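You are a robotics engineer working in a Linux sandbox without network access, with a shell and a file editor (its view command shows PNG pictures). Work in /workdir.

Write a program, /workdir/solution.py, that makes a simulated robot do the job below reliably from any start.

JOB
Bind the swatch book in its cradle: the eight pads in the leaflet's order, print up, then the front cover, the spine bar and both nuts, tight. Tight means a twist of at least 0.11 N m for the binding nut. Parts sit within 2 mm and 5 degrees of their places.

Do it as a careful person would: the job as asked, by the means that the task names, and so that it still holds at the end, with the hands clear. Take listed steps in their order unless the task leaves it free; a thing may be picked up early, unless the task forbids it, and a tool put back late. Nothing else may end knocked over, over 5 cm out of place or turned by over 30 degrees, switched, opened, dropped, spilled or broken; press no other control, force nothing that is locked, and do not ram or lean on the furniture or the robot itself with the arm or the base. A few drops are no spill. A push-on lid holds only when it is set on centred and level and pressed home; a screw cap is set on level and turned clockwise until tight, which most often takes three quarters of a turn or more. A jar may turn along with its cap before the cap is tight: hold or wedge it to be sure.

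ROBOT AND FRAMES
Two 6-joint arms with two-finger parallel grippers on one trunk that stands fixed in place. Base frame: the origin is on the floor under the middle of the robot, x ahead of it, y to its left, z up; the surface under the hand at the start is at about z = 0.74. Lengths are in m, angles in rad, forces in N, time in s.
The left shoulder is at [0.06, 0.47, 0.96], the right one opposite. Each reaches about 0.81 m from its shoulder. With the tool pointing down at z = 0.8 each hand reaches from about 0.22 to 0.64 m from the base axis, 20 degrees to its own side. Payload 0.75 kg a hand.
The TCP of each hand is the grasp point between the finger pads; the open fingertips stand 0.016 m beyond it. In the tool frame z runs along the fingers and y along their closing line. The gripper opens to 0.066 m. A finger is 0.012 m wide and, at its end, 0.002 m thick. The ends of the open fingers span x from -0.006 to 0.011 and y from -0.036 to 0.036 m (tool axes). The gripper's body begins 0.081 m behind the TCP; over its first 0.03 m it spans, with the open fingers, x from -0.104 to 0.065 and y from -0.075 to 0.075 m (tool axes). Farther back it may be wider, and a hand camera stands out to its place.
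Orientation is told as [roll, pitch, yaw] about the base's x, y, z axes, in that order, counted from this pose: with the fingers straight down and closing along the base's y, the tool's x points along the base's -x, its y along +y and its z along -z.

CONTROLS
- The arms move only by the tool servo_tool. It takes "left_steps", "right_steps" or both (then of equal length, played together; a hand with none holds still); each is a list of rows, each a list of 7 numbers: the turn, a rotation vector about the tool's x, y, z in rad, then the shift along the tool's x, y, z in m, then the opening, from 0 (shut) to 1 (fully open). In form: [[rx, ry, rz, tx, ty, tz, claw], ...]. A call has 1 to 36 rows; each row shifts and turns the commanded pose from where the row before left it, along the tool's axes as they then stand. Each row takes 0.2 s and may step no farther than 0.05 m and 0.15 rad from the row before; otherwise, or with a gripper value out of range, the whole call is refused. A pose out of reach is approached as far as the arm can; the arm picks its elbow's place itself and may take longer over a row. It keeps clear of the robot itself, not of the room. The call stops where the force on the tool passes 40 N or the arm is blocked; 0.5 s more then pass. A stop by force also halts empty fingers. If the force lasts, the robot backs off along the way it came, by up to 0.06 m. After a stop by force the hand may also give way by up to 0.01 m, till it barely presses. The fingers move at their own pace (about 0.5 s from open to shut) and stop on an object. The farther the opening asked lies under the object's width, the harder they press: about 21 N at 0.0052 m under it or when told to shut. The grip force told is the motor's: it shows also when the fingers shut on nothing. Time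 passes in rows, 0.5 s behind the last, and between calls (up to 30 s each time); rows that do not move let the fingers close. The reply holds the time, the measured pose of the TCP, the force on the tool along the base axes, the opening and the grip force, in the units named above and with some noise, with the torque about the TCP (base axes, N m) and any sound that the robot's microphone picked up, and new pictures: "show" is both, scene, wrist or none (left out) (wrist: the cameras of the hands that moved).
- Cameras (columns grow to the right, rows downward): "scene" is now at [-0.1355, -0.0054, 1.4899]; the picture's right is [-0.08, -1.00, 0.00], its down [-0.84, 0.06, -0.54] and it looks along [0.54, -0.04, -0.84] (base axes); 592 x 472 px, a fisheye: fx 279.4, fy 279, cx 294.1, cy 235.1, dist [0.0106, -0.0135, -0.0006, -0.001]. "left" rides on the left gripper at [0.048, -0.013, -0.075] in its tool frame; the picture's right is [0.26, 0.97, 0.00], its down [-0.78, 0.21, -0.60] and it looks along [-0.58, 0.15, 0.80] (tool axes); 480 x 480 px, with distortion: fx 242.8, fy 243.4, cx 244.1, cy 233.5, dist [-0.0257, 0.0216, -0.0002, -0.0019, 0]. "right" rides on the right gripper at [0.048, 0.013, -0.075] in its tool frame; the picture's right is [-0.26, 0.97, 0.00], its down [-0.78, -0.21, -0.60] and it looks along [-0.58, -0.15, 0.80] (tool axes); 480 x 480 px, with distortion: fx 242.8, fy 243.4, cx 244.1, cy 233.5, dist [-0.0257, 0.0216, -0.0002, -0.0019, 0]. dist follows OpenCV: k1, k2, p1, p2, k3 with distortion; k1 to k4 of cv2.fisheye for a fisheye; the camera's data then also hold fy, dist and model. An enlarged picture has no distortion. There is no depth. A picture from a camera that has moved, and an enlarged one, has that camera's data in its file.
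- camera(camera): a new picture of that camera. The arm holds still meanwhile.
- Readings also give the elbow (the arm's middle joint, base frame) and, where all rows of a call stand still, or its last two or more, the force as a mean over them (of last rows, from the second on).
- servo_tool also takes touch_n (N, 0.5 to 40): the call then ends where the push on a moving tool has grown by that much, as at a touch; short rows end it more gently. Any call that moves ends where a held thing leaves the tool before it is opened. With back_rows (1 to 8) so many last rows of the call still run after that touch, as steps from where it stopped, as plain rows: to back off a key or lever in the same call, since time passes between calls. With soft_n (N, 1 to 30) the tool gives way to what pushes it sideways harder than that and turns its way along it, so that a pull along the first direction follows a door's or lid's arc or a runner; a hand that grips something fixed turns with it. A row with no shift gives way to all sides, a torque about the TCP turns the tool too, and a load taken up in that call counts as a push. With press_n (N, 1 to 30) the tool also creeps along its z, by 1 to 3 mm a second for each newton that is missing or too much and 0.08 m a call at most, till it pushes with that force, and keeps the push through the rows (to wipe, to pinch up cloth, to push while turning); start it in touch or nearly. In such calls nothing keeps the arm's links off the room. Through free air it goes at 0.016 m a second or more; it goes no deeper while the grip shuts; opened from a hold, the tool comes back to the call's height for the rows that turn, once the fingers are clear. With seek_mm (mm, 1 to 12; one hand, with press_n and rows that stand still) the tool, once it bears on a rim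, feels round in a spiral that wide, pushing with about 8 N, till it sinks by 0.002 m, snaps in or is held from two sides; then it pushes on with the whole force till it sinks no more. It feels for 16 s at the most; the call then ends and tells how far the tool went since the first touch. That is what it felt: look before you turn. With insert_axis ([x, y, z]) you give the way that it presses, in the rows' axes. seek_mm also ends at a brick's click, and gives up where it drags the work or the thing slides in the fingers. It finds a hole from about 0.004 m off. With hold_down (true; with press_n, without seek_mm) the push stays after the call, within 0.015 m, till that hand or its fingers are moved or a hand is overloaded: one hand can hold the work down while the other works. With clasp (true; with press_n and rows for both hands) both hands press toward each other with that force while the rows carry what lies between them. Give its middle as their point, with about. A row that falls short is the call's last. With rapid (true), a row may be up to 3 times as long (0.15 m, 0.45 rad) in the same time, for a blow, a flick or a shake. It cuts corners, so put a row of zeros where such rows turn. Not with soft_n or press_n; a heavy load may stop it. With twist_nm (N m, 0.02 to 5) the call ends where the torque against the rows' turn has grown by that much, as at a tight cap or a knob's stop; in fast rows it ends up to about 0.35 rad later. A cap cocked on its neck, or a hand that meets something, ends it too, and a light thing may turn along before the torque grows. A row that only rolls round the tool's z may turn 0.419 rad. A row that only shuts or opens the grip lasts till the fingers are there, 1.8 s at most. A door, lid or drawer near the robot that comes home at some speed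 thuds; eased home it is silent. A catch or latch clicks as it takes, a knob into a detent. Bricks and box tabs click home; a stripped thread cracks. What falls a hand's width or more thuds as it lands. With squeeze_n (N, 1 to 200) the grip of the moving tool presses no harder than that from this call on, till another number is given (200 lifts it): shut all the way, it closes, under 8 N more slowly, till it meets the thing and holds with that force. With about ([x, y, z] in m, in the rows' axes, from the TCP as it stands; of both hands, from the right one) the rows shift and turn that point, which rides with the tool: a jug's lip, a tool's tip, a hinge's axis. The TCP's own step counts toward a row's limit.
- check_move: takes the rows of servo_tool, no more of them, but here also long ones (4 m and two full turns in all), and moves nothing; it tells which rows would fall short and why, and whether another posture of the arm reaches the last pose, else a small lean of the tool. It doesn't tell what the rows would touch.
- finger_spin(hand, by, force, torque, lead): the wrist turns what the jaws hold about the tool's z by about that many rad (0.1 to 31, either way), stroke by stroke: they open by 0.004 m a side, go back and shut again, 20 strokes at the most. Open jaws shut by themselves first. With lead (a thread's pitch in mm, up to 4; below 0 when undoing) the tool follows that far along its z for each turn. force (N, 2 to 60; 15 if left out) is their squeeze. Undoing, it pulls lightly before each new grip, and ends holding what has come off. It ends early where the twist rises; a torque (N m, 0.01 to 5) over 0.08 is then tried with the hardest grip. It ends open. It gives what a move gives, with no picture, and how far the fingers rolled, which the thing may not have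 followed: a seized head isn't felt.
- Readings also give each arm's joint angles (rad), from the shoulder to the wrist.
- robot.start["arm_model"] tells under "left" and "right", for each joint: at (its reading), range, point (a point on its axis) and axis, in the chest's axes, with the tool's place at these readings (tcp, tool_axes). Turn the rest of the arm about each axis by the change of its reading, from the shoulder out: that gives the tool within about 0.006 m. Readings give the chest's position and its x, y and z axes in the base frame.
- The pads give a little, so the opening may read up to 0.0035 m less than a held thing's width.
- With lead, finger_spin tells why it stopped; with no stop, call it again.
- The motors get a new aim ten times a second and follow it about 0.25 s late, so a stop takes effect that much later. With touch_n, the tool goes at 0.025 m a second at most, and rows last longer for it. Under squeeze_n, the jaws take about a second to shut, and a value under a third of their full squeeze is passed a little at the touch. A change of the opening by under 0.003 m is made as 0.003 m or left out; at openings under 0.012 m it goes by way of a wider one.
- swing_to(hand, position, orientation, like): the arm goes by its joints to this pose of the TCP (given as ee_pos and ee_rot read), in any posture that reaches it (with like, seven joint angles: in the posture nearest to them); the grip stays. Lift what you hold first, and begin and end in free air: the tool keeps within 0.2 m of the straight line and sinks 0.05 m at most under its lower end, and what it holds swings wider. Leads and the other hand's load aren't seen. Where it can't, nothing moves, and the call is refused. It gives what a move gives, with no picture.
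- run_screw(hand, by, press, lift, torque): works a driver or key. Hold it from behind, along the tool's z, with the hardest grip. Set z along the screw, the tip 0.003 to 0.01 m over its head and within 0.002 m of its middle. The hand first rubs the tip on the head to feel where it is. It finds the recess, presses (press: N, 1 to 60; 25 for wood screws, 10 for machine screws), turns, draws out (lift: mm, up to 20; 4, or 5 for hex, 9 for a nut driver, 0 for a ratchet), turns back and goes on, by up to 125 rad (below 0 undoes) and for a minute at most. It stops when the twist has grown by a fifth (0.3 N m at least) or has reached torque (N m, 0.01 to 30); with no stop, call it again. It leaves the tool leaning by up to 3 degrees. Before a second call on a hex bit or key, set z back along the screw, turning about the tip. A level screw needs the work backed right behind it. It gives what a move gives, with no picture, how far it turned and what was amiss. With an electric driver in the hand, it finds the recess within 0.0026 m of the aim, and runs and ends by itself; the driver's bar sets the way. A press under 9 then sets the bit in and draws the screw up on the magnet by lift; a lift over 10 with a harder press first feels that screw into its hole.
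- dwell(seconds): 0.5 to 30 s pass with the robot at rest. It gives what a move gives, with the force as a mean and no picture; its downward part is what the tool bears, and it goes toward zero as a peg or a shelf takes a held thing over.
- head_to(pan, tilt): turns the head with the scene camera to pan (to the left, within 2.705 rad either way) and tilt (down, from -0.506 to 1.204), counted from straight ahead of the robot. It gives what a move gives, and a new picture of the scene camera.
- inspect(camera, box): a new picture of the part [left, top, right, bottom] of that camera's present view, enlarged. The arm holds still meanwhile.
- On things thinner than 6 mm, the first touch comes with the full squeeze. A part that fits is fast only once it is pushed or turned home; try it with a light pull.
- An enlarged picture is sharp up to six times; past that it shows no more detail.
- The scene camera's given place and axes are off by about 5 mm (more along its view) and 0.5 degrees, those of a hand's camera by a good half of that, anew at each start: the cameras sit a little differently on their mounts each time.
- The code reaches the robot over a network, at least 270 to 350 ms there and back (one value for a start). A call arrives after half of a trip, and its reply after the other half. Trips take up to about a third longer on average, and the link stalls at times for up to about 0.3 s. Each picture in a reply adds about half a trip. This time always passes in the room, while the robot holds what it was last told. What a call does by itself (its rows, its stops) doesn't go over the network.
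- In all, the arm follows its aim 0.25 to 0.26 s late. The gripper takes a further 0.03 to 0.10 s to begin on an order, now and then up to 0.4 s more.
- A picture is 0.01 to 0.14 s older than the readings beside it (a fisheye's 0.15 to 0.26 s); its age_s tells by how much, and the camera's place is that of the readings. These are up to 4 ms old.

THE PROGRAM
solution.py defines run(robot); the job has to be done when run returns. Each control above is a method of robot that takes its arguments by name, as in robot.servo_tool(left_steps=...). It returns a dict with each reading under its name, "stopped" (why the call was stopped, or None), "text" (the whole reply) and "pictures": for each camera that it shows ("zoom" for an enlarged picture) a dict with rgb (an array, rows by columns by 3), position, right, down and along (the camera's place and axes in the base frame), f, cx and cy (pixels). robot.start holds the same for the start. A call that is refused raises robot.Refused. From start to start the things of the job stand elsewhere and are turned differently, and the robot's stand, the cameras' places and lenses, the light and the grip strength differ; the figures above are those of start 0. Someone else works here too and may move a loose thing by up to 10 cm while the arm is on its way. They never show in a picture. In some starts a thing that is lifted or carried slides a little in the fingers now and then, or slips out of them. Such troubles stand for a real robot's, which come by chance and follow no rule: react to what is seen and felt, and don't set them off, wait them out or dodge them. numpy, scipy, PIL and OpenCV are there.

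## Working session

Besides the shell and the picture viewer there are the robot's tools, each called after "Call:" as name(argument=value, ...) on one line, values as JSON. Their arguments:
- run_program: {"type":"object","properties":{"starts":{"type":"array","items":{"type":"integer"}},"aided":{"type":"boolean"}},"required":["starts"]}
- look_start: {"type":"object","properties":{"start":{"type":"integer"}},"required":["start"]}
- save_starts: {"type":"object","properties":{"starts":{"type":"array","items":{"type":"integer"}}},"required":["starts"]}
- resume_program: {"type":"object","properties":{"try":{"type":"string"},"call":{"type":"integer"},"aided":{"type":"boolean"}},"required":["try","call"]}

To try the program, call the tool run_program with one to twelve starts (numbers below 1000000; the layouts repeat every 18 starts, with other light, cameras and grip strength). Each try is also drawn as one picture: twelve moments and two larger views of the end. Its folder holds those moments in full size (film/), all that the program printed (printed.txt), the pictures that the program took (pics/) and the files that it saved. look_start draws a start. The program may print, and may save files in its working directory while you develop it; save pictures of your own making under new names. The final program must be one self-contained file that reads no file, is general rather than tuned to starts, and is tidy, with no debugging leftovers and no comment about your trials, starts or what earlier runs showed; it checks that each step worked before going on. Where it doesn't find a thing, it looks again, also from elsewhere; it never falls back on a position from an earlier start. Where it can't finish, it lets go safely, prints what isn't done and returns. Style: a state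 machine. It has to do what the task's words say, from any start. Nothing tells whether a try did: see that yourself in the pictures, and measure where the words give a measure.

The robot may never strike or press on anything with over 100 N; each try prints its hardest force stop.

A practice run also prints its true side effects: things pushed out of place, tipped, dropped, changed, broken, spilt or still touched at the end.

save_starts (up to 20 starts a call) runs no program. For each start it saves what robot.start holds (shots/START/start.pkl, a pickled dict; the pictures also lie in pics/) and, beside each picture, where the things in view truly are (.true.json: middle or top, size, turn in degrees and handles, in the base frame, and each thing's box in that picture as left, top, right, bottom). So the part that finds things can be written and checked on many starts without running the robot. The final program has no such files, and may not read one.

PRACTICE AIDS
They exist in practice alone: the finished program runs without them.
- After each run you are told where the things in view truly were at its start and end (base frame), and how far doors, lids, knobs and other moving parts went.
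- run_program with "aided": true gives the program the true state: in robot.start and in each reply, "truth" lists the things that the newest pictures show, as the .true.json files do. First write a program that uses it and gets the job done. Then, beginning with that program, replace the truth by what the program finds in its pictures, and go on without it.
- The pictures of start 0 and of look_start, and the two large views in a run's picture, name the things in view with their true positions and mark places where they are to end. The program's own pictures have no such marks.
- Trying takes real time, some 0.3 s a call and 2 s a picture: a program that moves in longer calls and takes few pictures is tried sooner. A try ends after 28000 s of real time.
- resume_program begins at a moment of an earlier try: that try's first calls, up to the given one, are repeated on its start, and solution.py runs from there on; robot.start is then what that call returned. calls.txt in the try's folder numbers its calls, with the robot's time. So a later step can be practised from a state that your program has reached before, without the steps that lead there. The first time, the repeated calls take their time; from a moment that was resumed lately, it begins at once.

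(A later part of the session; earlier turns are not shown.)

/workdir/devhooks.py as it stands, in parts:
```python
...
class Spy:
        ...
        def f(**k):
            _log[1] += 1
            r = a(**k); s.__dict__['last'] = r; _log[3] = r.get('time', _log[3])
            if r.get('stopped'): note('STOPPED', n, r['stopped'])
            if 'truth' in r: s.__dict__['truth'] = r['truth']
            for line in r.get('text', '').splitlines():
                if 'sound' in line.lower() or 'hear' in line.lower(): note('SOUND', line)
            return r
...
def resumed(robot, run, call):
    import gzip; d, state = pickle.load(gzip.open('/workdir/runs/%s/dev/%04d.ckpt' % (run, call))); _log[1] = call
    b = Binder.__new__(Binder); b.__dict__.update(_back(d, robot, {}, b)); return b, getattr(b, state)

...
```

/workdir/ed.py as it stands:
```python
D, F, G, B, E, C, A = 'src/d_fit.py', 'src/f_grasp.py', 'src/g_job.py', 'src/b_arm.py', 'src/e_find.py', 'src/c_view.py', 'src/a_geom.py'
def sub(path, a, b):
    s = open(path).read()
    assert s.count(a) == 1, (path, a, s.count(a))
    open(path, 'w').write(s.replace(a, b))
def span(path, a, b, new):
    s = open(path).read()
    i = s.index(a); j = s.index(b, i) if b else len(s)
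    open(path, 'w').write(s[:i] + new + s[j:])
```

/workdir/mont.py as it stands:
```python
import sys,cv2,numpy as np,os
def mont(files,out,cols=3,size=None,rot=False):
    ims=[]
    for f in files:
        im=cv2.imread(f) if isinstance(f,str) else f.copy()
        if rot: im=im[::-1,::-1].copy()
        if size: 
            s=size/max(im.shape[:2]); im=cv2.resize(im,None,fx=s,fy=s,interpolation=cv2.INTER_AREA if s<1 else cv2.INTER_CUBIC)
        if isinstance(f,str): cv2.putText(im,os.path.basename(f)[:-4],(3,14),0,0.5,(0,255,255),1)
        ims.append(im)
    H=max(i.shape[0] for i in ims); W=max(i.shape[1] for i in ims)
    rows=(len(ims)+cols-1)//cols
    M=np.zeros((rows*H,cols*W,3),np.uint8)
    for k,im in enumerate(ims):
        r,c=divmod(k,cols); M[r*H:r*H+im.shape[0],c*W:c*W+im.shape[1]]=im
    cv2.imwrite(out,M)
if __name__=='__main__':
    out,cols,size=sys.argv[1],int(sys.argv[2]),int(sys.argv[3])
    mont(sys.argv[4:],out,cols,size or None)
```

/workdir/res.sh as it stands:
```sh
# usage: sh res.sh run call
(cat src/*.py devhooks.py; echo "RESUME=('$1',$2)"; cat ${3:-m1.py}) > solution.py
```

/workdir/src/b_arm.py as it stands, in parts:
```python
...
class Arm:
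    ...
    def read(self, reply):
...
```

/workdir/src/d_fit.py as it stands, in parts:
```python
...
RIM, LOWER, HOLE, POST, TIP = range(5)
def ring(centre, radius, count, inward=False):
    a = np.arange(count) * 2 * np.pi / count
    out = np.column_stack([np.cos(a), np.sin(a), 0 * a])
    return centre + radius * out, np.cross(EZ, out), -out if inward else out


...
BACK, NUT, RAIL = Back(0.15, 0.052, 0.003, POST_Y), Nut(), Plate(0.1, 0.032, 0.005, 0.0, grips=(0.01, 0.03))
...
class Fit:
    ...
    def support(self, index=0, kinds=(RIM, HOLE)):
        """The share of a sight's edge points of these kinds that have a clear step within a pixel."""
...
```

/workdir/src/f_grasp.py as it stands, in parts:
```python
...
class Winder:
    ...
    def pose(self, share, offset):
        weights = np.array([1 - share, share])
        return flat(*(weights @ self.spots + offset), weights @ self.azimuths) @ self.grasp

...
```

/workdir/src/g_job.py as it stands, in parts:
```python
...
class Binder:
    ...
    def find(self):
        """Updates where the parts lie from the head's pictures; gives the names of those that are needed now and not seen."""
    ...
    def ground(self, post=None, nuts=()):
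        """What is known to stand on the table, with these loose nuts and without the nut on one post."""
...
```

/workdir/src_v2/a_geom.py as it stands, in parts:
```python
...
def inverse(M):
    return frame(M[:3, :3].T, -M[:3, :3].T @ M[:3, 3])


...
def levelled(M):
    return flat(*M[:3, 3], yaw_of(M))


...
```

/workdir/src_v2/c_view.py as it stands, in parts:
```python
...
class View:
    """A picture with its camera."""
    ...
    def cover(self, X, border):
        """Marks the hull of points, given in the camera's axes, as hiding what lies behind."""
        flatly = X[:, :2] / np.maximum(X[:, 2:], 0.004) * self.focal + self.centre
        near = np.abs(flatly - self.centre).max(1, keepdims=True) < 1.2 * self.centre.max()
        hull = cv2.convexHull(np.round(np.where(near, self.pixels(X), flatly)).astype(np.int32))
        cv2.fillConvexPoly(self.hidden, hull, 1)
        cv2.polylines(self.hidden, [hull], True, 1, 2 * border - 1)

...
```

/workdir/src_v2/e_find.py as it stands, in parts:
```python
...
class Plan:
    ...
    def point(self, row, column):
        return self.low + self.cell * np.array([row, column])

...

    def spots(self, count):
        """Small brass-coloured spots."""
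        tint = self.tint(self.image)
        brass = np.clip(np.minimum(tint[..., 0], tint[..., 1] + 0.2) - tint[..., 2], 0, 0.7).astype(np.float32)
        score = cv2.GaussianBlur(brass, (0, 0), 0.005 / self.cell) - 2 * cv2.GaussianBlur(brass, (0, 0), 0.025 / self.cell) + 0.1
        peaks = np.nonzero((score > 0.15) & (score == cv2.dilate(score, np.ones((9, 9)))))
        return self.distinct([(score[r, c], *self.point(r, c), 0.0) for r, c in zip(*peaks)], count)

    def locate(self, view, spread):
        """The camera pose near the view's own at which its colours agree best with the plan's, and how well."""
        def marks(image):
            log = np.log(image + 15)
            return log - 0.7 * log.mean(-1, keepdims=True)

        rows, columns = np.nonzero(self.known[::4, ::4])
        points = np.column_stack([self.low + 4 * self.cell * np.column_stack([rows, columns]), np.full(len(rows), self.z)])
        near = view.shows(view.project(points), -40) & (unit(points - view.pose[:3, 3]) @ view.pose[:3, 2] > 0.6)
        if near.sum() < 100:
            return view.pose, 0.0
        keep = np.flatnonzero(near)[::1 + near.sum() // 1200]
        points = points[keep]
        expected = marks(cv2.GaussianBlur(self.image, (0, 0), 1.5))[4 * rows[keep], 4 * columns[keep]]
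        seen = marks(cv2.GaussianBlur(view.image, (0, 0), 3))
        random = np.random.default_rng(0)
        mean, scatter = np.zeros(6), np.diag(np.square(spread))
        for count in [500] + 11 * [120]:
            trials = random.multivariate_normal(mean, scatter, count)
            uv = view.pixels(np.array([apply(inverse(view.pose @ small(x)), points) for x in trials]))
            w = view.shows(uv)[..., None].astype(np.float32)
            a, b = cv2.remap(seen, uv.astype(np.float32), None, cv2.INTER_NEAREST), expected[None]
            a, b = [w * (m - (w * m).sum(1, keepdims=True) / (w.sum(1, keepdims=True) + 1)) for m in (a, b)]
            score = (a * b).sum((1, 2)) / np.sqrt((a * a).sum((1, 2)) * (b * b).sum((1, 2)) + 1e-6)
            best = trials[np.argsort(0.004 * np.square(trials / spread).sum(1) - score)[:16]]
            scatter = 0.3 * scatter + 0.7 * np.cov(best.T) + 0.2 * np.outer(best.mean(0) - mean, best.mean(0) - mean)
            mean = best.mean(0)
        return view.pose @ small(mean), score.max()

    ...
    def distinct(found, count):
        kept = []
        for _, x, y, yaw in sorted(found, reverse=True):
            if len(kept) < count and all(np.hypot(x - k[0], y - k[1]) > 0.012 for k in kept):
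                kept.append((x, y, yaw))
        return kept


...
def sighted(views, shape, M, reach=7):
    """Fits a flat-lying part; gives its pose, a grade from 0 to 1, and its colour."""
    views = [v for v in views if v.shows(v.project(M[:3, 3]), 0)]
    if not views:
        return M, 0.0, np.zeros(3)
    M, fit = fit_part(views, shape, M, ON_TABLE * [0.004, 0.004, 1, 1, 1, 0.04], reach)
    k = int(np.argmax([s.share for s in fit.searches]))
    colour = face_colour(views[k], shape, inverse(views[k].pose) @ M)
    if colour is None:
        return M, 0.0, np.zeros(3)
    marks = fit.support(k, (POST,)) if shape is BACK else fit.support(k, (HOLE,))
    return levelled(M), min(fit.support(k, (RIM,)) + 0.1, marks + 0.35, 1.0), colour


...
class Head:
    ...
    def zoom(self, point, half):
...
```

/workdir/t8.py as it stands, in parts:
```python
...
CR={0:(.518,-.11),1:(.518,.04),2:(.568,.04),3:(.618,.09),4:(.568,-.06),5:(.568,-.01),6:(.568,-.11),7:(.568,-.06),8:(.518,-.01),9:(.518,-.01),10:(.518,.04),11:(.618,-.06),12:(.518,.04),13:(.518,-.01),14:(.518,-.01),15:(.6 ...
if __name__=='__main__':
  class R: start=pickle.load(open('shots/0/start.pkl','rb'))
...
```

```bash
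cd /workdir; for s in 21 22 24; do echo == $s; grep -E "TROUBLE|truth binding|survey \[|nut plan|above .*" runs/033_start$s/log.txt | awk '/nut plan/{f=1} f' | sed -e "s/{.*}//" | cut -c1-170 | head -36; grep -m2 "truth binding" runs/033_start$s/log.txt; done
```

```text
== 21
 471 nut plan 12.04 right False [33. 60. 70.]
 473 above right [ 1.   -0.71 -0.02 -0.03  0.02  0.  ] 1  [254.65 252.46 162.11]
 490 nut plan 0.1454 left True [ 33. -80. -50.]
 493 above left [ 0.75  0.87 -0.05  0.08  0.05  0.  ] 1  [238.09 220.93 122.48]
 579 nut plan 12 right False [33. 70. 70.]
 582 above right [ 0.17 -0.39 -0.03 -0.05  0.01  0.  ] 1  [254.7  254.77 184.76]
 600 nut plan 1.901 left True [ 45. -80. -45.]
 603 above left [ 0.7   1.09 -0.06 -0.09 -0.24  0.  ] 1  [236.38 222.34 125.6 ]
 704 TROUBLE the nut doesn't go on the post
 705    truth binding nut [0.622, 0.047, 0.839] 157 6
 714 == survey ['second nut'] t=1468 real=2798
 718 survey ['nut']  []
 718    truth binding nut [0.421, 0.068, 0.764] 122 0
 722 survey ['nut']  []
 726 survey ['nut']  []
 727 TROUBLE not found: nut
 728    truth binding nut [0.634, 0.14, 0.823] -119 3
 728 == survey ['second nut'] t=1494 real=2838
 731 survey ['nut']  []
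 735 survey ['nut']  []
 739 survey ['nut']  []
 740 TROUBLE not found: nut
 741 == survey ['second nut'] t=1515 real=2873
 744 survey ['nut']  []
 748 survey ['nut']  []
 752 survey ['nut']  []
 753 TROUBLE not found: nut
 754 == survey ['second nut'] t=1536 real=2909
 757 survey ['nut']  []
 761 survey ['nut']  []
 765 survey ['nut']  []
 766 TROUBLE not found: nut
 767 == survey ['second nut'] t=1557 real=2944
 770 survey ['nut']  []
 774 survey ['nut']  []
 778 survey ['nut']  []
   7    truth binding nut [0.534, -0.265, 0.746] 121 0
   7    truth binding nut [0.654, -0.258, 0.746] -145 0
== 22
 356 nut plan 1.131 right True [42. 70. 45.]
 358 above right [ 1.63  1.9  -0.02 -0.03  0.09  0.  ] 1  [244.84 244.52 183.6 ]
 438 TROUBLE the nut doesn't go on the post
 439    truth binding nut [0.572, -0.023, 0.834] 68 11
 451 == survey ['first nut'] t=957 real=1751
 455 survey []  [array([ 545.04, -408.24,  751.84]), array([ 396.99, -409.37,  751.85])]
 455 nut plan 1.308 right True [42. 70. 45.]
 457 above right [ 1.63  1.81 -0.03 -0.08  0.14  0.  ] 1  [235.72 235.14 177.18]
 482 TROUBLE the nut doesn't go on the post
 483    truth binding nut [0.57, -0.023, 0.836] 68 0
 495 == survey ['first nut'] t=1039 real=1857
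 499 survey []  [array([ 549.24, -409.31,  751.84]), array([ 396.97, -409.33,  751.86])]
 499    truth binding nut [0.556, -0.412, 0.746] 92 0
 499 nut plan 1.308 right True [42. 70. 45.]
 501 above right [ 1.81  1.96 -0.05 -0.08  0.14  0.  ] 1  [237.16 236.6  177.72]
 524 TROUBLE the nut doesn't go on the post
 538 == survey ['first nut'] t=1121 real=1967
 542 survey []  [array([ 553.47, -410.16,  751.86]), array([ 396.96, -409.32,  751.86])]
 542 nut plan 1.306 right True [42. 70. 45.]
 544 above right [-11.42  -2.33  -0.    -0.    -0.     0.  ] 0.05556 * [146.51 133.53 122.34]
 544 TROUBLE the first nut isn't where it was
 545    truth binding nut [0.476, -0.395, 0.746] 97 0
 547 == survey ['first nut'] t=1141 real=1992
 551 survey []  [array([ 396.99, -409.34,  751.85]), array([ 469.04, -392.48,  751.81])]
 551 nut plan 1.307 right True [42. 70. 45.]
 553 above right [ 1.83  1.78 -0.    0.02  0.04  0.  ] 1  [254.76 254.82 200.61]
 577 TROUBLE the nut doesn't go on the post
 589 == survey ['first nut'] t=1219 real=2095
 593 survey []  [array([ 399.54, -412.3 ,  751.82]), array([ 469.  , -392.48,  751.83])]
 593    truth binding nut [0.407, -0.415, 0.746] 93 0
 593 nut plan 1.309 right True [42. 70. 45.]
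 595 above right [ 1.69  3.05 -0.01  0.01  0.04  0.  ] 1  [232.52 232.09 175.85]
 618 TROUBLE the nut doesn't go on the post
   7    truth binding nut [0.405, -0.412, 0.746] 97 0
   7    truth binding nut [0.548, -0.412, 0.746] 74 0
== 24
 395 nut plan 0.2061 right True [38. 70. 60.]
 397 above right [-10.42   2.52   0.     0.    -0.    -0.  ] 0.0625 * [173.09 162.92 151.94]
 397 TROUBLE the first nut isn't where it was
 398    truth binding nut [0.498, -0.502, 0.746] 61 0
 400 == survey ['first nut'] t=795 real=1101
 404 survey []  [array([ 498.95, -503.64,  751.88]), array([ 588.77, -453.11,  751.87])]
 404 nut plan 0.2061 right True [38. 70. 60.]
 406 above right [ 1.4   0.27  0.05  0.12 -0.12 -0.  ] 1  [254.74 254.87 209.13]
 444 nut plan 0.0004083 right True [33. 70. 70.]
 446 above right [ 0.8   0.   -0.02 -0.03  0.02  0.  ] 1  [254.88 254.87 184.5 ]
   7    truth binding nut [0.492, -0.443, 0.746] 60 0
   7    truth binding nut [0.587, -0.451, 0.746] -156 0
```

```bash
cd /workdir; ls runs/033_start21/pics | grep -E "^7(1[5-9]|2[0-2])" ; python3 mont.py tmp/a.png 2 800 runs/033_start21/dev/0718*plan.jpg runs/033_start21/pics/717_zoom.png runs/033_start21/pics/716_zoom.png runs/033_start21/pics/718_zoom.png
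```

```text
715_left.json
715_left.png
718_left.json
718_left.png
719_left.json
719_left.png[ WARN:0@0.008] global loadsave.cpp:275 findDecoder imread_('runs/033_start21/pics/717_zoom.png'): can't open/read file: check file path/integrity
Traceback (most recent call last):
  File "/workdir/mont.py", line 19, in <module>
    mont(sys.argv[4:],out,cols,size or None)
    ~~~~^^^^^^^^^^^^^^^^^^^^^^^^^^^^^^^^^^^^
  File "/workdir/mont.py", line 8, in mont
    s=size/max(im.shape[:2]); im=cv2.resize(im,None,fx=s,fy=s,interpolation=cv2.INTER_AREA if s<1 else cv2.INTER_CUBIC)
               ^^^^^^^^
AttributeError: 'NoneType' object has no attribute 'shape'
```

View /workdir/tmp/a.png

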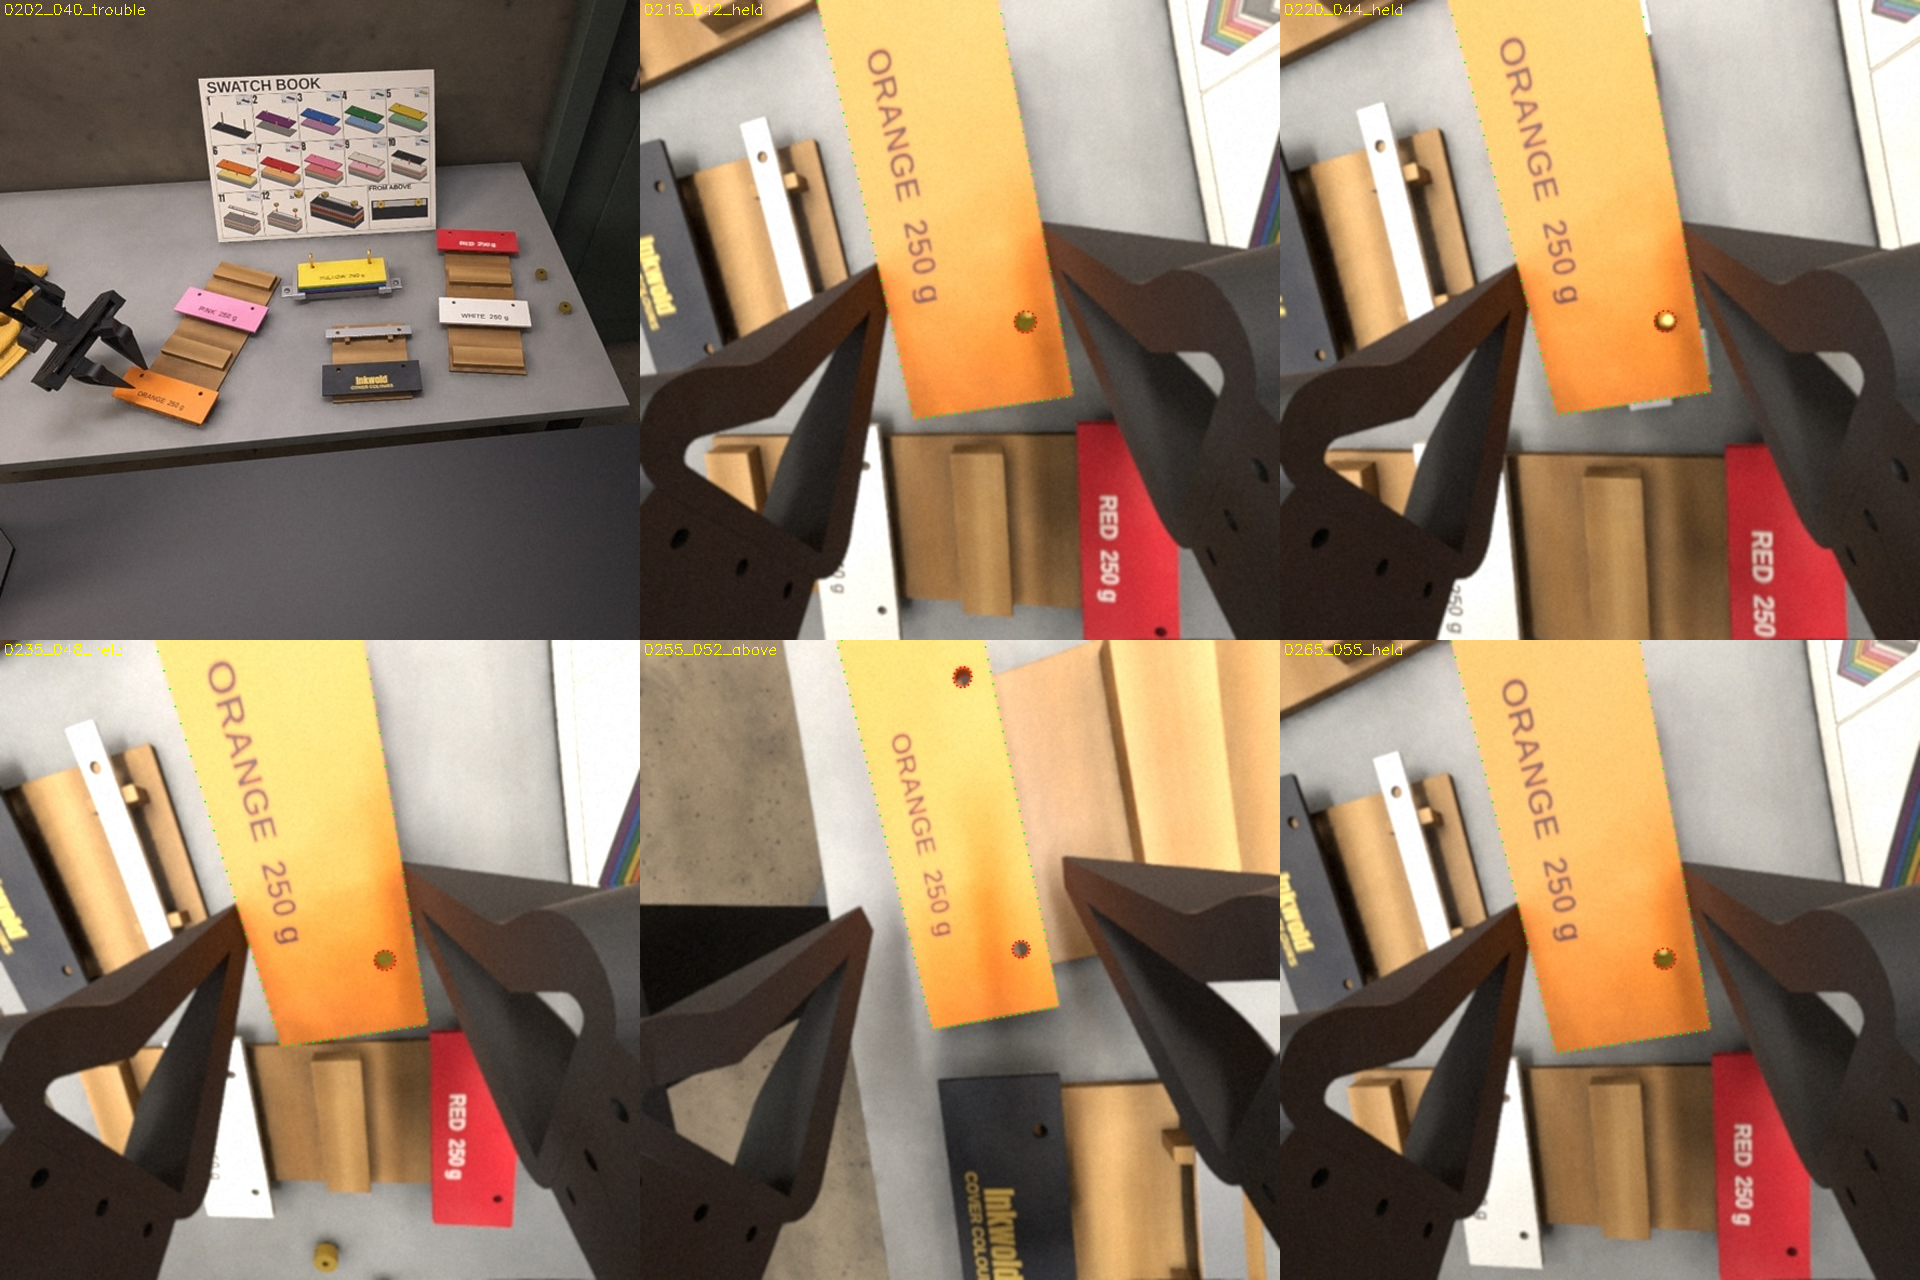

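```bash
cd /workdir; ls runs/033_start21/pics | grep zoom | grep png | tail -32 | tr '\n' ' '; f=$(ls runs/033_start21/pics/*zoom.png | tail -3); python3 mont.py tmp/b.png 2 700 runs/033_start21/dev/0718*plan.jpg $f
```

```text
796_zoom.png 798_zoom.png 799_zoom.png 800_zoom.png 801_zoom.png 803_zoom.png 804_zoom.png 805_zoom.png 807_zoom.png 808_zoom.png 809_zoom.png 811_zoom.png 812_zoom.png 813_zoom.png 814_zoom.png 816_zoom.png 817_zoom.png 818_zoom.png 820_zoom.png 821_zoom.png 822_zoom.png 824_zoom.png 825_zoom.png 826_zoom.png 827_zoom.png 829_zoom.png 830_zoom.png 831_zoom.png 833_zoom.png 834_zoom.png 835_zoom.png 837_zoom.png 
```

View /workdir/tmp/b.png

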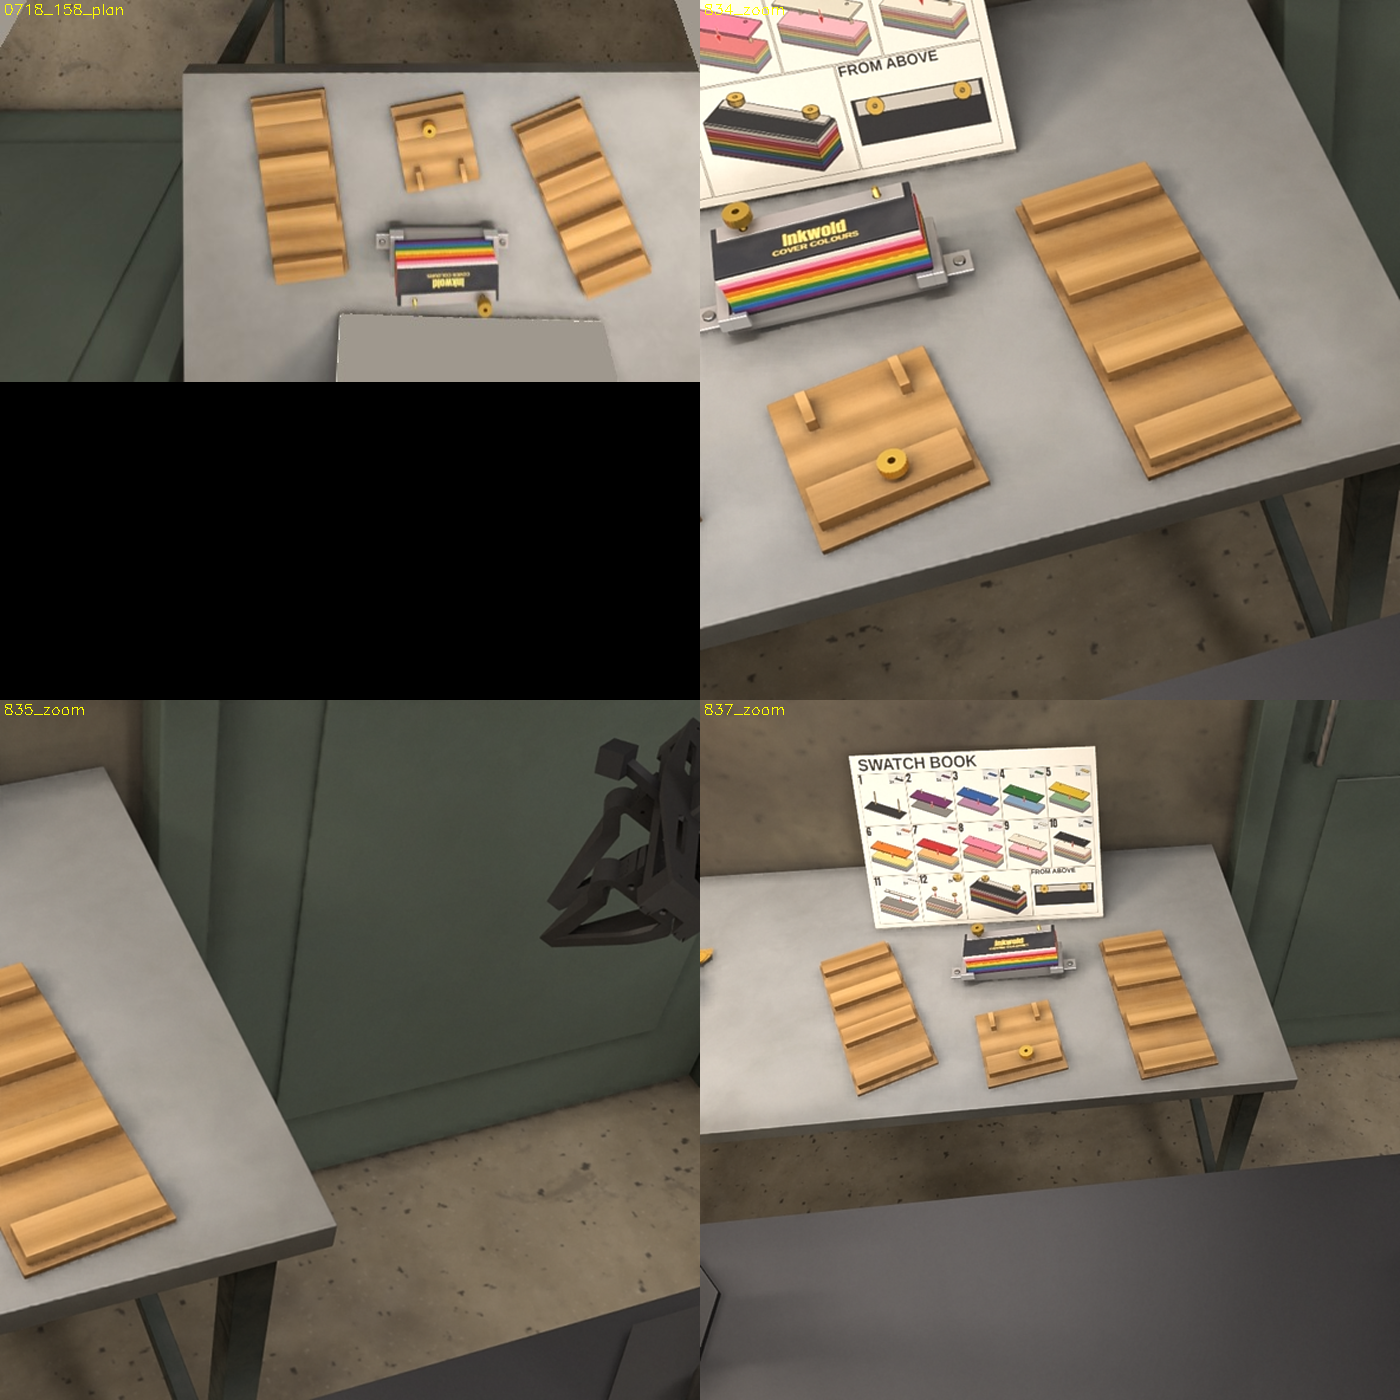

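```bash
cd /workdir; cat dev.py | head -40; cat runs/033_start21/pics/834_zoom.json; ls runs/033_start21/dev/*.ckpt | tail -8; sed -n '714,720p' runs/033_start21/calls.txt
```

```text
import glob,pickle,time,sys,json
exec(''.join(open(f).read() for f in sorted(glob.glob('/workdir/src/*.py'))))
from mont import mont
np.set_printoptions(precision=2,suppress=True,linewidth=200)
def note(*a): pass
def keep(*a): pass
def snap(*a): pass
def mkview(d):
    v=View.__new__(View); v.__dict__.update(d); return v
RUNS=['runs/011_start9']+['runs/012_start%d'%s for s in (2,6,11,16,5)]
def draw(view,items,scale=1):
    im=cv2.resize(view.rgb[...,::-1].copy(),None,fx=scale,fy=scale,interpolation=cv2.INTER_CUBIC)
    for shape,M in items:
        P,_,_,k=shape.edges(inverse(M)[:3,3]); X=apply(M,P)
        for p,kk,z in zip(view.pixels(X),k,X[:,2]):
            if z>0.02 and np.abs(p).max()<2000: cv2.circle(im,tuple(int(v) for v in np.round(((p+.5)*scale-.5)*8)),6,[(0,255,0),(255,128,0),(0,0,255),(255,0,255)][kk],-1,cv2.LINE_AA,3)
    return im
{"position": [-0.1327, -0.023, 1.4973], "right": [-0.2956, -0.9553, 0.0], "down": [-0.7478, 0.2314, -0.6223], "along": [0.5945, -0.1839, -0.7828], "f": 1093.6, "cx": 473.3, "cy": 322.8, "age_s": 0.171}runs/033_start21/dev/0612.ckpt
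runs/033_start21/dev/0705.ckpt
runs/033_start21/dev/0714.ckpt
runs/033_start21/dev/0728.ckpt
runs/033_start21/dev/0741.ckpt
runs/033_start21/dev/0754.ckpt
runs/033_start21/dev/0767.ckpt
runs/033_start21/dev/0780.ckpt
714 1468.4 s servo_tool
715 1473.9 s servo_tool
716 1474.2 s inspect
717 1474.7 s inspect
718 1475.2 s inspect
719 1480.5 s head_to
720 1481.0 s inspect
```

```bash
cd /workdir; python3 - <<'E'
from ed import *
span(E,'    def spots(self, count):','    def locate(','''    def spots(self, count):
        """Small spots that are more like brass than what lies around them."""
        tint = self.tint(self.image)
        brass = np.clip(np.minimum(tint[..., 0], tint[..., 1] + 0.05) - tint[..., 2], 0, 1.2).astype(np.float32)
        inner = cv2.GaussianBlur(brass, (0, 0), 0.005 / self.cell)
        score = (inner - cv2.medianBlur(np.uint8(200 * brass), 21) / 200) * (inner > 0.3)
        peaks = np.nonzero((score > 0.12) & (score == cv2.dilate(score, np.ones((9, 9)))))
        return self.distinct([(score[r, c], *self.point(r, c), 0.0) for r, c in zip(*peaks)], count)

''')
E
cat > t13.py <<'E'
import glob,json,sys,re
exec(''.join(open(f).read() for f in sorted(glob.glob('/workdir/src/*.py')))+open('devhooks.py').read())
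def note(*a): pass
def load(f):
    d=json.load(open(f[:-3]+'json')); d['rgb']=cv2.imread(f)[...,::-1]; return d
def work(run):
    out=[]
    last=sorted(glob.glob('runs/%s/dev/*.ckpt'%run))[-1]
    b,_=resumed(None,run,int(last[-9:-5]))
    fs=sorted(glob.glob('runs/%s/pics/*zoom.png'%run),key=lambda f:int(os.path.basename(f).split('_')[0]))
    fs=[f for f in fs if 950<json.load(open(f[:-3]+'json'))['f']<2000]
    num=[int(os.path.basename(f).split('_')[0]) for f in fs]
    trip=[k for k in range(len(fs)-2) if num[k+2]==num[k]+2 and (k+3>=len(fs) or num[k+3]!=num[k]+3)]
    change=b.head.whole.pose@b.head.error@inverse(b.head.whole.pose)
    for k in trip[1:7]:
        views=[View(load(f)) for f in fs[k:k+3]]
        for v in views:
            v.pose=change@v.pose; v.cover(b.head.leaflet@v.pose[:3,:3],3)
        b.head.views=views
        found=b.head.find(b.ground())
        out.append('%s %d %s %s'%(run,num[k],[np.round(M[:3,3]*1e3).astype(int).tolist() for M in found.get('nut',[])],len(b.head.plan.spots(99))))
    return out
if __name__=='__main__':
    from multiprocessing import Pool
    for o in Pool(4).map(work,[os.path.basename(r) for r in sorted(glob.glob('runs/033*'))]): print('\n'.join(o))
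E
nproc; python3 t13.py
```

```text
2
033_start18 65 [[472, -484, 752], [432, -436, 752]] 60
033_start18 289 [[472, -484, 752], [432, -436, 752]] 55
033_start18 486 [[472, -484, 752], [432, -436, 752], [488, -55, 788], [487, -157, 788]] 30
033_start19 66 [[574, -338, 751], [443, -323, 752]] 46
033_start19 408 [[574, -338, 751], [443, -323, 752], [486, 68, 788], [500, 30, 820], [486, 102, 788]] 22
033_start19 468 [[524, 94, 838], [443, -323, 752], [487, 49, 790], [489, -12, 788], [487, 10, 788], [501, 59, 820], [487, 85, 792]] 19
033_start20 62 [[575, -335, 752], [476, -307, 752]] 43
033_start20 416 [[575, -335, 752], [476, -307, 752], [537, 101, 786], [549, 35, 818], [537, 6, 786]] 20
033_start21 60 [[653, -251, 752], [534, -259, 752]] 42
033_start21 261 [[653, -251, 752], [534, -259, 752]] 40
033_start21 324 [[653, -251, 752], [534, -259, 752], [589, 56, 786], [589, 38, 786]] 29
033_start21 472 [[653, -251, 752], [534, -259, 752], [595, 82, 821]] 17
033_start21 519 [[653, -251, 752], [534, -259, 752], [595, 93, 784]] 19
033_start21 773 [[623, 145, 837], [420, 73, 770], [594, 42, 790], [603, 111, 822]] 19
033_start22 59 [[541, -409, 752], [397, -409, 752]] 45
033_start22 399 [[541, -409, 752], [397, -409, 752], [535, -99, 788], [646, 485, 752], [536, -53, 786]] 28
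033_start22 502 [[545, -408, 752], [536, -13, 806], [534, -37, 802]] 31
033_start22 548 [[549, -409, 752], [537, -11, 806], [534, -51, 800], [536, 4, 808]] 31
033_start22 592 [[553, -410, 752], [536, -13, 806], [534, -51, 800], [536, 4, 808], [534, -92, 794]] 32
033_start22 602 [[536, -12, 806]] 33
033_start23 67 [[421, -373, 752], [483, -348, 752]] 45
033_start23 429 [[421, -373, 752], [483, -347, 752], [549, -11, 788], [563, -17, 820], [547, 49, 790]] 19
033_start24 59 [[589, -453, 752], [493, -445, 752]] 52
033_start24 83 [[589, -453, 752], [493, -445, 752]] 52
033_start24 439 [[589, -453, 752], [493, -445, 752], [548, -148, 788]] 30
033_start24 448 [[589, -453, 752], [499, -504, 752]] 29
033_start25 67 [[611, -434, 752], [372, -364, 752]] 44
033_start25 400 [[611, -434, 752], [372, -364, 752], [542, -109, 788], [543, -65, 788], [542, -84, 788], [542, -2, 788]] 28
033_start26 67 [[512, -370, 752], [434, -389, 752]] 49
033_start26 251 [[512, -370, 752], [434, -389, 752]] 45
033_start26 447 [[512, -370, 752], [434, -389, 752], [493, -70, 788], [493, -21, 788], [492, 4, 788], [493, 40, 788], [493, -53, 788]] 23
033_start26 511 [[524, 46, 830], [492, 15, 782], [434, -389, 752], [490, 34, 782], [493, -50, 788], [492, -7, 784], [488, 52, 782], [492, -26, 786]] 25
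033_start26 553 [[524, 46, 830], [490, 32, 782], [492, 15, 782], [436, -388, 752], [492, -8, 784], [488, 53, 782], [492, -28, 786]] 25
033_start26 576 [[523, 46, 832], [490, 34, 782], [492, 15, 782], [455, -399, 752], [492, -27, 786], [488, 53, 782], [492, -4, 784], [492, -47, 788]] 25
033_start28 64 [[428, -292, 752], [428, -334, 752]] 41
033_start28 422 [[428, -292, 752], [428, -334, 752], [488, 56, 790], [490, 92, 788], [504, 25, 820]] 18
033_start29 65 [[682, -387, 752], [573, -447, 752]] 58
033_start29 168 [[682, -387, 752], [573, -447, 752]] 61
033_start29 228 [[682, -387, 752], [573, -447, 752]] 52
033_start29 320 [[682, -387, 752], [573, -447, 752]] 49
033_start29 365 [[682, -387, 752], [573, -447, 752], [591, -5, 792], [591, -50, 792], [591, -96, 792]] 41
033_start29 495 [[682, -387, 752], [573, -447, 752], [594, -121, 792]] 29
033_start33 59 [[420, -410, 752], [506, -429, 752]] 52
033_start33 177 [[420, -410, 752], [506, -429, 752], [531, 457, 752]] 47
033_start33 238 [[420, -410, 752], [506, -429, 752], [707, 488, 752]] 53
033_start33 488 [[420, -410, 752], [506, -429, 752], [597, -121, 784], [595, -88, 786], [596, -3, 786]] 30
033_start33 695 [[506, -429, 752], [534, -9, 752], [593, -64, 780]] 26
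```

```bash
cd /workdir; python3 - <<'E'
from ed import *
span(E,'    def spots(self, count):','    def locate(','''    def spots(self, count):
        """Small spots that are more like brass than nearly all that lies around them."""
        tint = self.tint(self.image)
        brass = np.clip(np.minimum(tint[..., 0], tint[..., 1] + 0.05) - tint[..., 2], 0, 1.2).astype(np.float32)
        brass = cv2.GaussianBlur(brass, (0, 0), 0.003 / self.cell)
        around = np.sort([np.roll(brass, np.round(way[:2] / self.cell).astype(int), (0, 1)) for way in ring(0, 0.018, 16)[0]], axis=0)
        score = cv2.GaussianBlur(brass - around[-3], (0, 0), 1.0) * (brass > 0.4)
        peaks = np.nonzero((score > 0.1) & (score == cv2.dilate(score, np.ones((9, 9)))))
        return self.distinct([(score[r, c], *self.point(r, c), 0.0) for r, c in zip(*peaks)], count)

''')
sub(E,'''    return levelled(M), min(fit.support(k, (RIM,)) + 0.1, marks + 0.35, 1.0), colour''','''    return levelled(M), min(fit.support(k, (RIM,)) + 0.1, marks + (0.1 if shape is NUT else 0.35), 1.0), colour''')
E
sed -i 's/\[np.round(M\[:3,3\]\*1e3).astype(int).tolist() for M in found.get(.nut.,\[\])\]/[np.round(M[:3,3]*1e3).astype(int).tolist()+[round(sighted(views,NUT,M,5)[1],2)] for M in found.get("nut",[])]/; s/trip\[1:7\]/trip[2:8]/; s/Pool(4)/Pool(2)/' t13.py; python3 t13.py
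```

```text
033_start18 289 [[472, -484, 752, 1.0], [432, -436, 752, 0.79]] 4
033_start18 486 [[472, -484, 752, 1.0], [432, -436, 752, 0.74], [486, -175, 788, 0.74]] 9
033_start19 408 [[574, -337, 752, 1.0], [443, -323, 752, 0.88], [486, 70, 788, 0.72], [488, -23, 786, 0.74], [487, 108, 788, 0.77]] 16
033_start19 468 [[524, 94, 838, 1.0], [443, -323, 752, 0.88], [487, 14, 788, 0.72]] 17
033_start20 416 [[476, -307, 752, 0.99], [575, -335, 752, 1.0], [534, -17, 786, 0.79], [549, 60, 818, 0.66]] 9
033_start21 261 [[653, -251, 752, 0.96], [534, -259, 752, 0.85]] 12
033_start21 324 [[653, -251, 752, 0.96], [534, -259, 752, 0.88]] 10
033_start21 472 [[653, -251, 752, 0.99], [534, -259, 752, 0.85], [593, 74, 784, 0.82], [593, 162, 786, 0.68], [599, 109, 822, 0.91]] 8
033_start21 519 [[653, -251, 752, 0.99], [534, -259, 752, 0.85], [591, 162, 788, 0.66], [594, 120, 784, 0.66], [600, 83, 822, 0.68]] 9
033_start21 773 [[623, 145, 837, 1.0], [420, 73, 770, 1.0], [593, 160, 786, 0.79], [606, 82, 822, 0.77], [604, 106, 822, 0.77]] 7
033_start21 786 [[623, 145, 837, 1.0], [420, 73, 770, 1.0], [604, 106, 822, 0.77], [606, 82, 822, 0.74], [592, 159, 788, 0.66]] 8
033_start22 399 [[541, -409, 752, 1.0], [397, -409, 752, 0.93], [538, -36, 786, 0.66]] 15
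033_start22 502 [[545, -408, 752, 1.0], [397, -409, 752, 0.96]] 17
033_start22 548 [[549, -409, 752, 1.0], [397, -409, 752, 0.96], [533, -117, 790, 0.68]] 16
033_start22 592 [[553, -410, 752, 1.0], [397, -409, 752, 0.96], [534, -92, 794, 0.6]] 16
033_start22 602 [[397, -409, 752, 0.93], [469, -392, 752, 0.82], [386, 511, 752, 0.1]] 16
033_start22 645 [[399, -412, 752, 0.88], [469, -392, 752, 0.82], [534, -118, 790, 0.79], [533, -91, 794, 0.6]] 17
033_start23 429 [[421, -373, 752, 0.96], [483, -347, 752, 0.85], [550, 61, 790, 0.77]] 10
033_start24 83 [[493, -445, 752, 1.0], [589, -453, 752, 1.0]] 5
033_start24 439 [[493, -445, 752, 1.0], [589, -453, 752, 1.0], [548, -148, 788, 0.79]] 9
033_start24 448 [[589, -453, 752, 1.0], [499, -504, 752, 1.0], [548, -138, 788, 0.71]] 11
033_start25 400 [[372, -364, 752, 1.0], [611, -434, 752, 1.0], [542, -122, 788, 0.79], [540, -43, 788, 0.77], [542, 8, 788, 0.85], [542, -84, 788, 0.85]] 14
033_start26 251 [[512, -370, 752, 1.0], [434, -389, 752, 0.85]] 8
033_start26 447 [[512, -370, 752, 1.0], [492, -53, 788, 0.79], [434, -389, 752, 0.85], [493, 56, 788, 0.79], [493, 8, 788, 0.85], [493, -75, 788, 0.79], [492, -24, 788, 0.77]] 12
033_start26 511 [[524, 46, 830, 1.0], [434, -389, 752, 0.91], [488, 59, 782, 0.85], [491, -70, 792, 0.66], [493, -50, 788, 0.71], [492, -31, 786, 0.63]] 13
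033_start26 553 [[524, 46, 830, 1.0], [488, 60, 782, 0.85], [493, -30, 786, 0.77], [436, -388, 752, 0.79], [491, -70, 792, 0.77]] 14
033_start26 576 [[524, 46, 830, 1.0], [487, 60, 782, 0.85], [491, -70, 792, 0.79], [492, -28, 786, 0.71]] 13
033_start28 422 [[428, -292, 752, 1.0], [428, -334, 752, 0.93], [489, -28, 788, 0.91], [490, 104, 788, 0.79], [488, 15, 790, 0.85], [488, 51, 790, 0.85]] 11
033_start29 168 [[573, -447, 752, 1.0], [682, -387, 752, 1.0]] 7
033_start29 228 [[682, -387, 752, 1.0], [573, -447, 752, 1.0]] 9
033_start29 320 [[573, -447, 752, 1.0], [682, -387, 752, 1.0]] 14
033_start29 365 [[682, -387, 752, 1.0], [573, -447, 752, 1.0], [593, 1, 792, 0.74], [591, -70, 792, 0.82], [591, -25, 792, 0.6]] 14
033_start29 495 [[573, -447, 752, 1.0], [682, -387, 752, 1.0], [594, -128, 792, 0.79], [591, 2, 792, 0.72], [596, -42, 792, 0.77]] 11
033_start29 625 [[579, -450, 752, 1.0], [682, -387, 752, 1.0], [594, -129, 792, 0.79]] 13
033_start33 177 [[420, -410, 752, 1.0], [506, -429, 752, 0.88], [614, 507, 752, 0.77]] 11
033_start33 238 [[420, -410, 752, 1.0], [506, -429, 752, 0.88], [614, 506, 752, 0.71]] 13
033_start33 488 [[420, -410, 752, 1.0], [506, -429, 752, 0.99], [595, -67, 786, 0.79], [594, 10, 788, 0.79]] 16
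033_start33 695 [[506, -429, 752, 0.91], [591, -65, 782, 0.88], [579, -1, 764, 0.85], [574, 34, 752, 0.82], [568, 56, 752, 0.72]] 15
```

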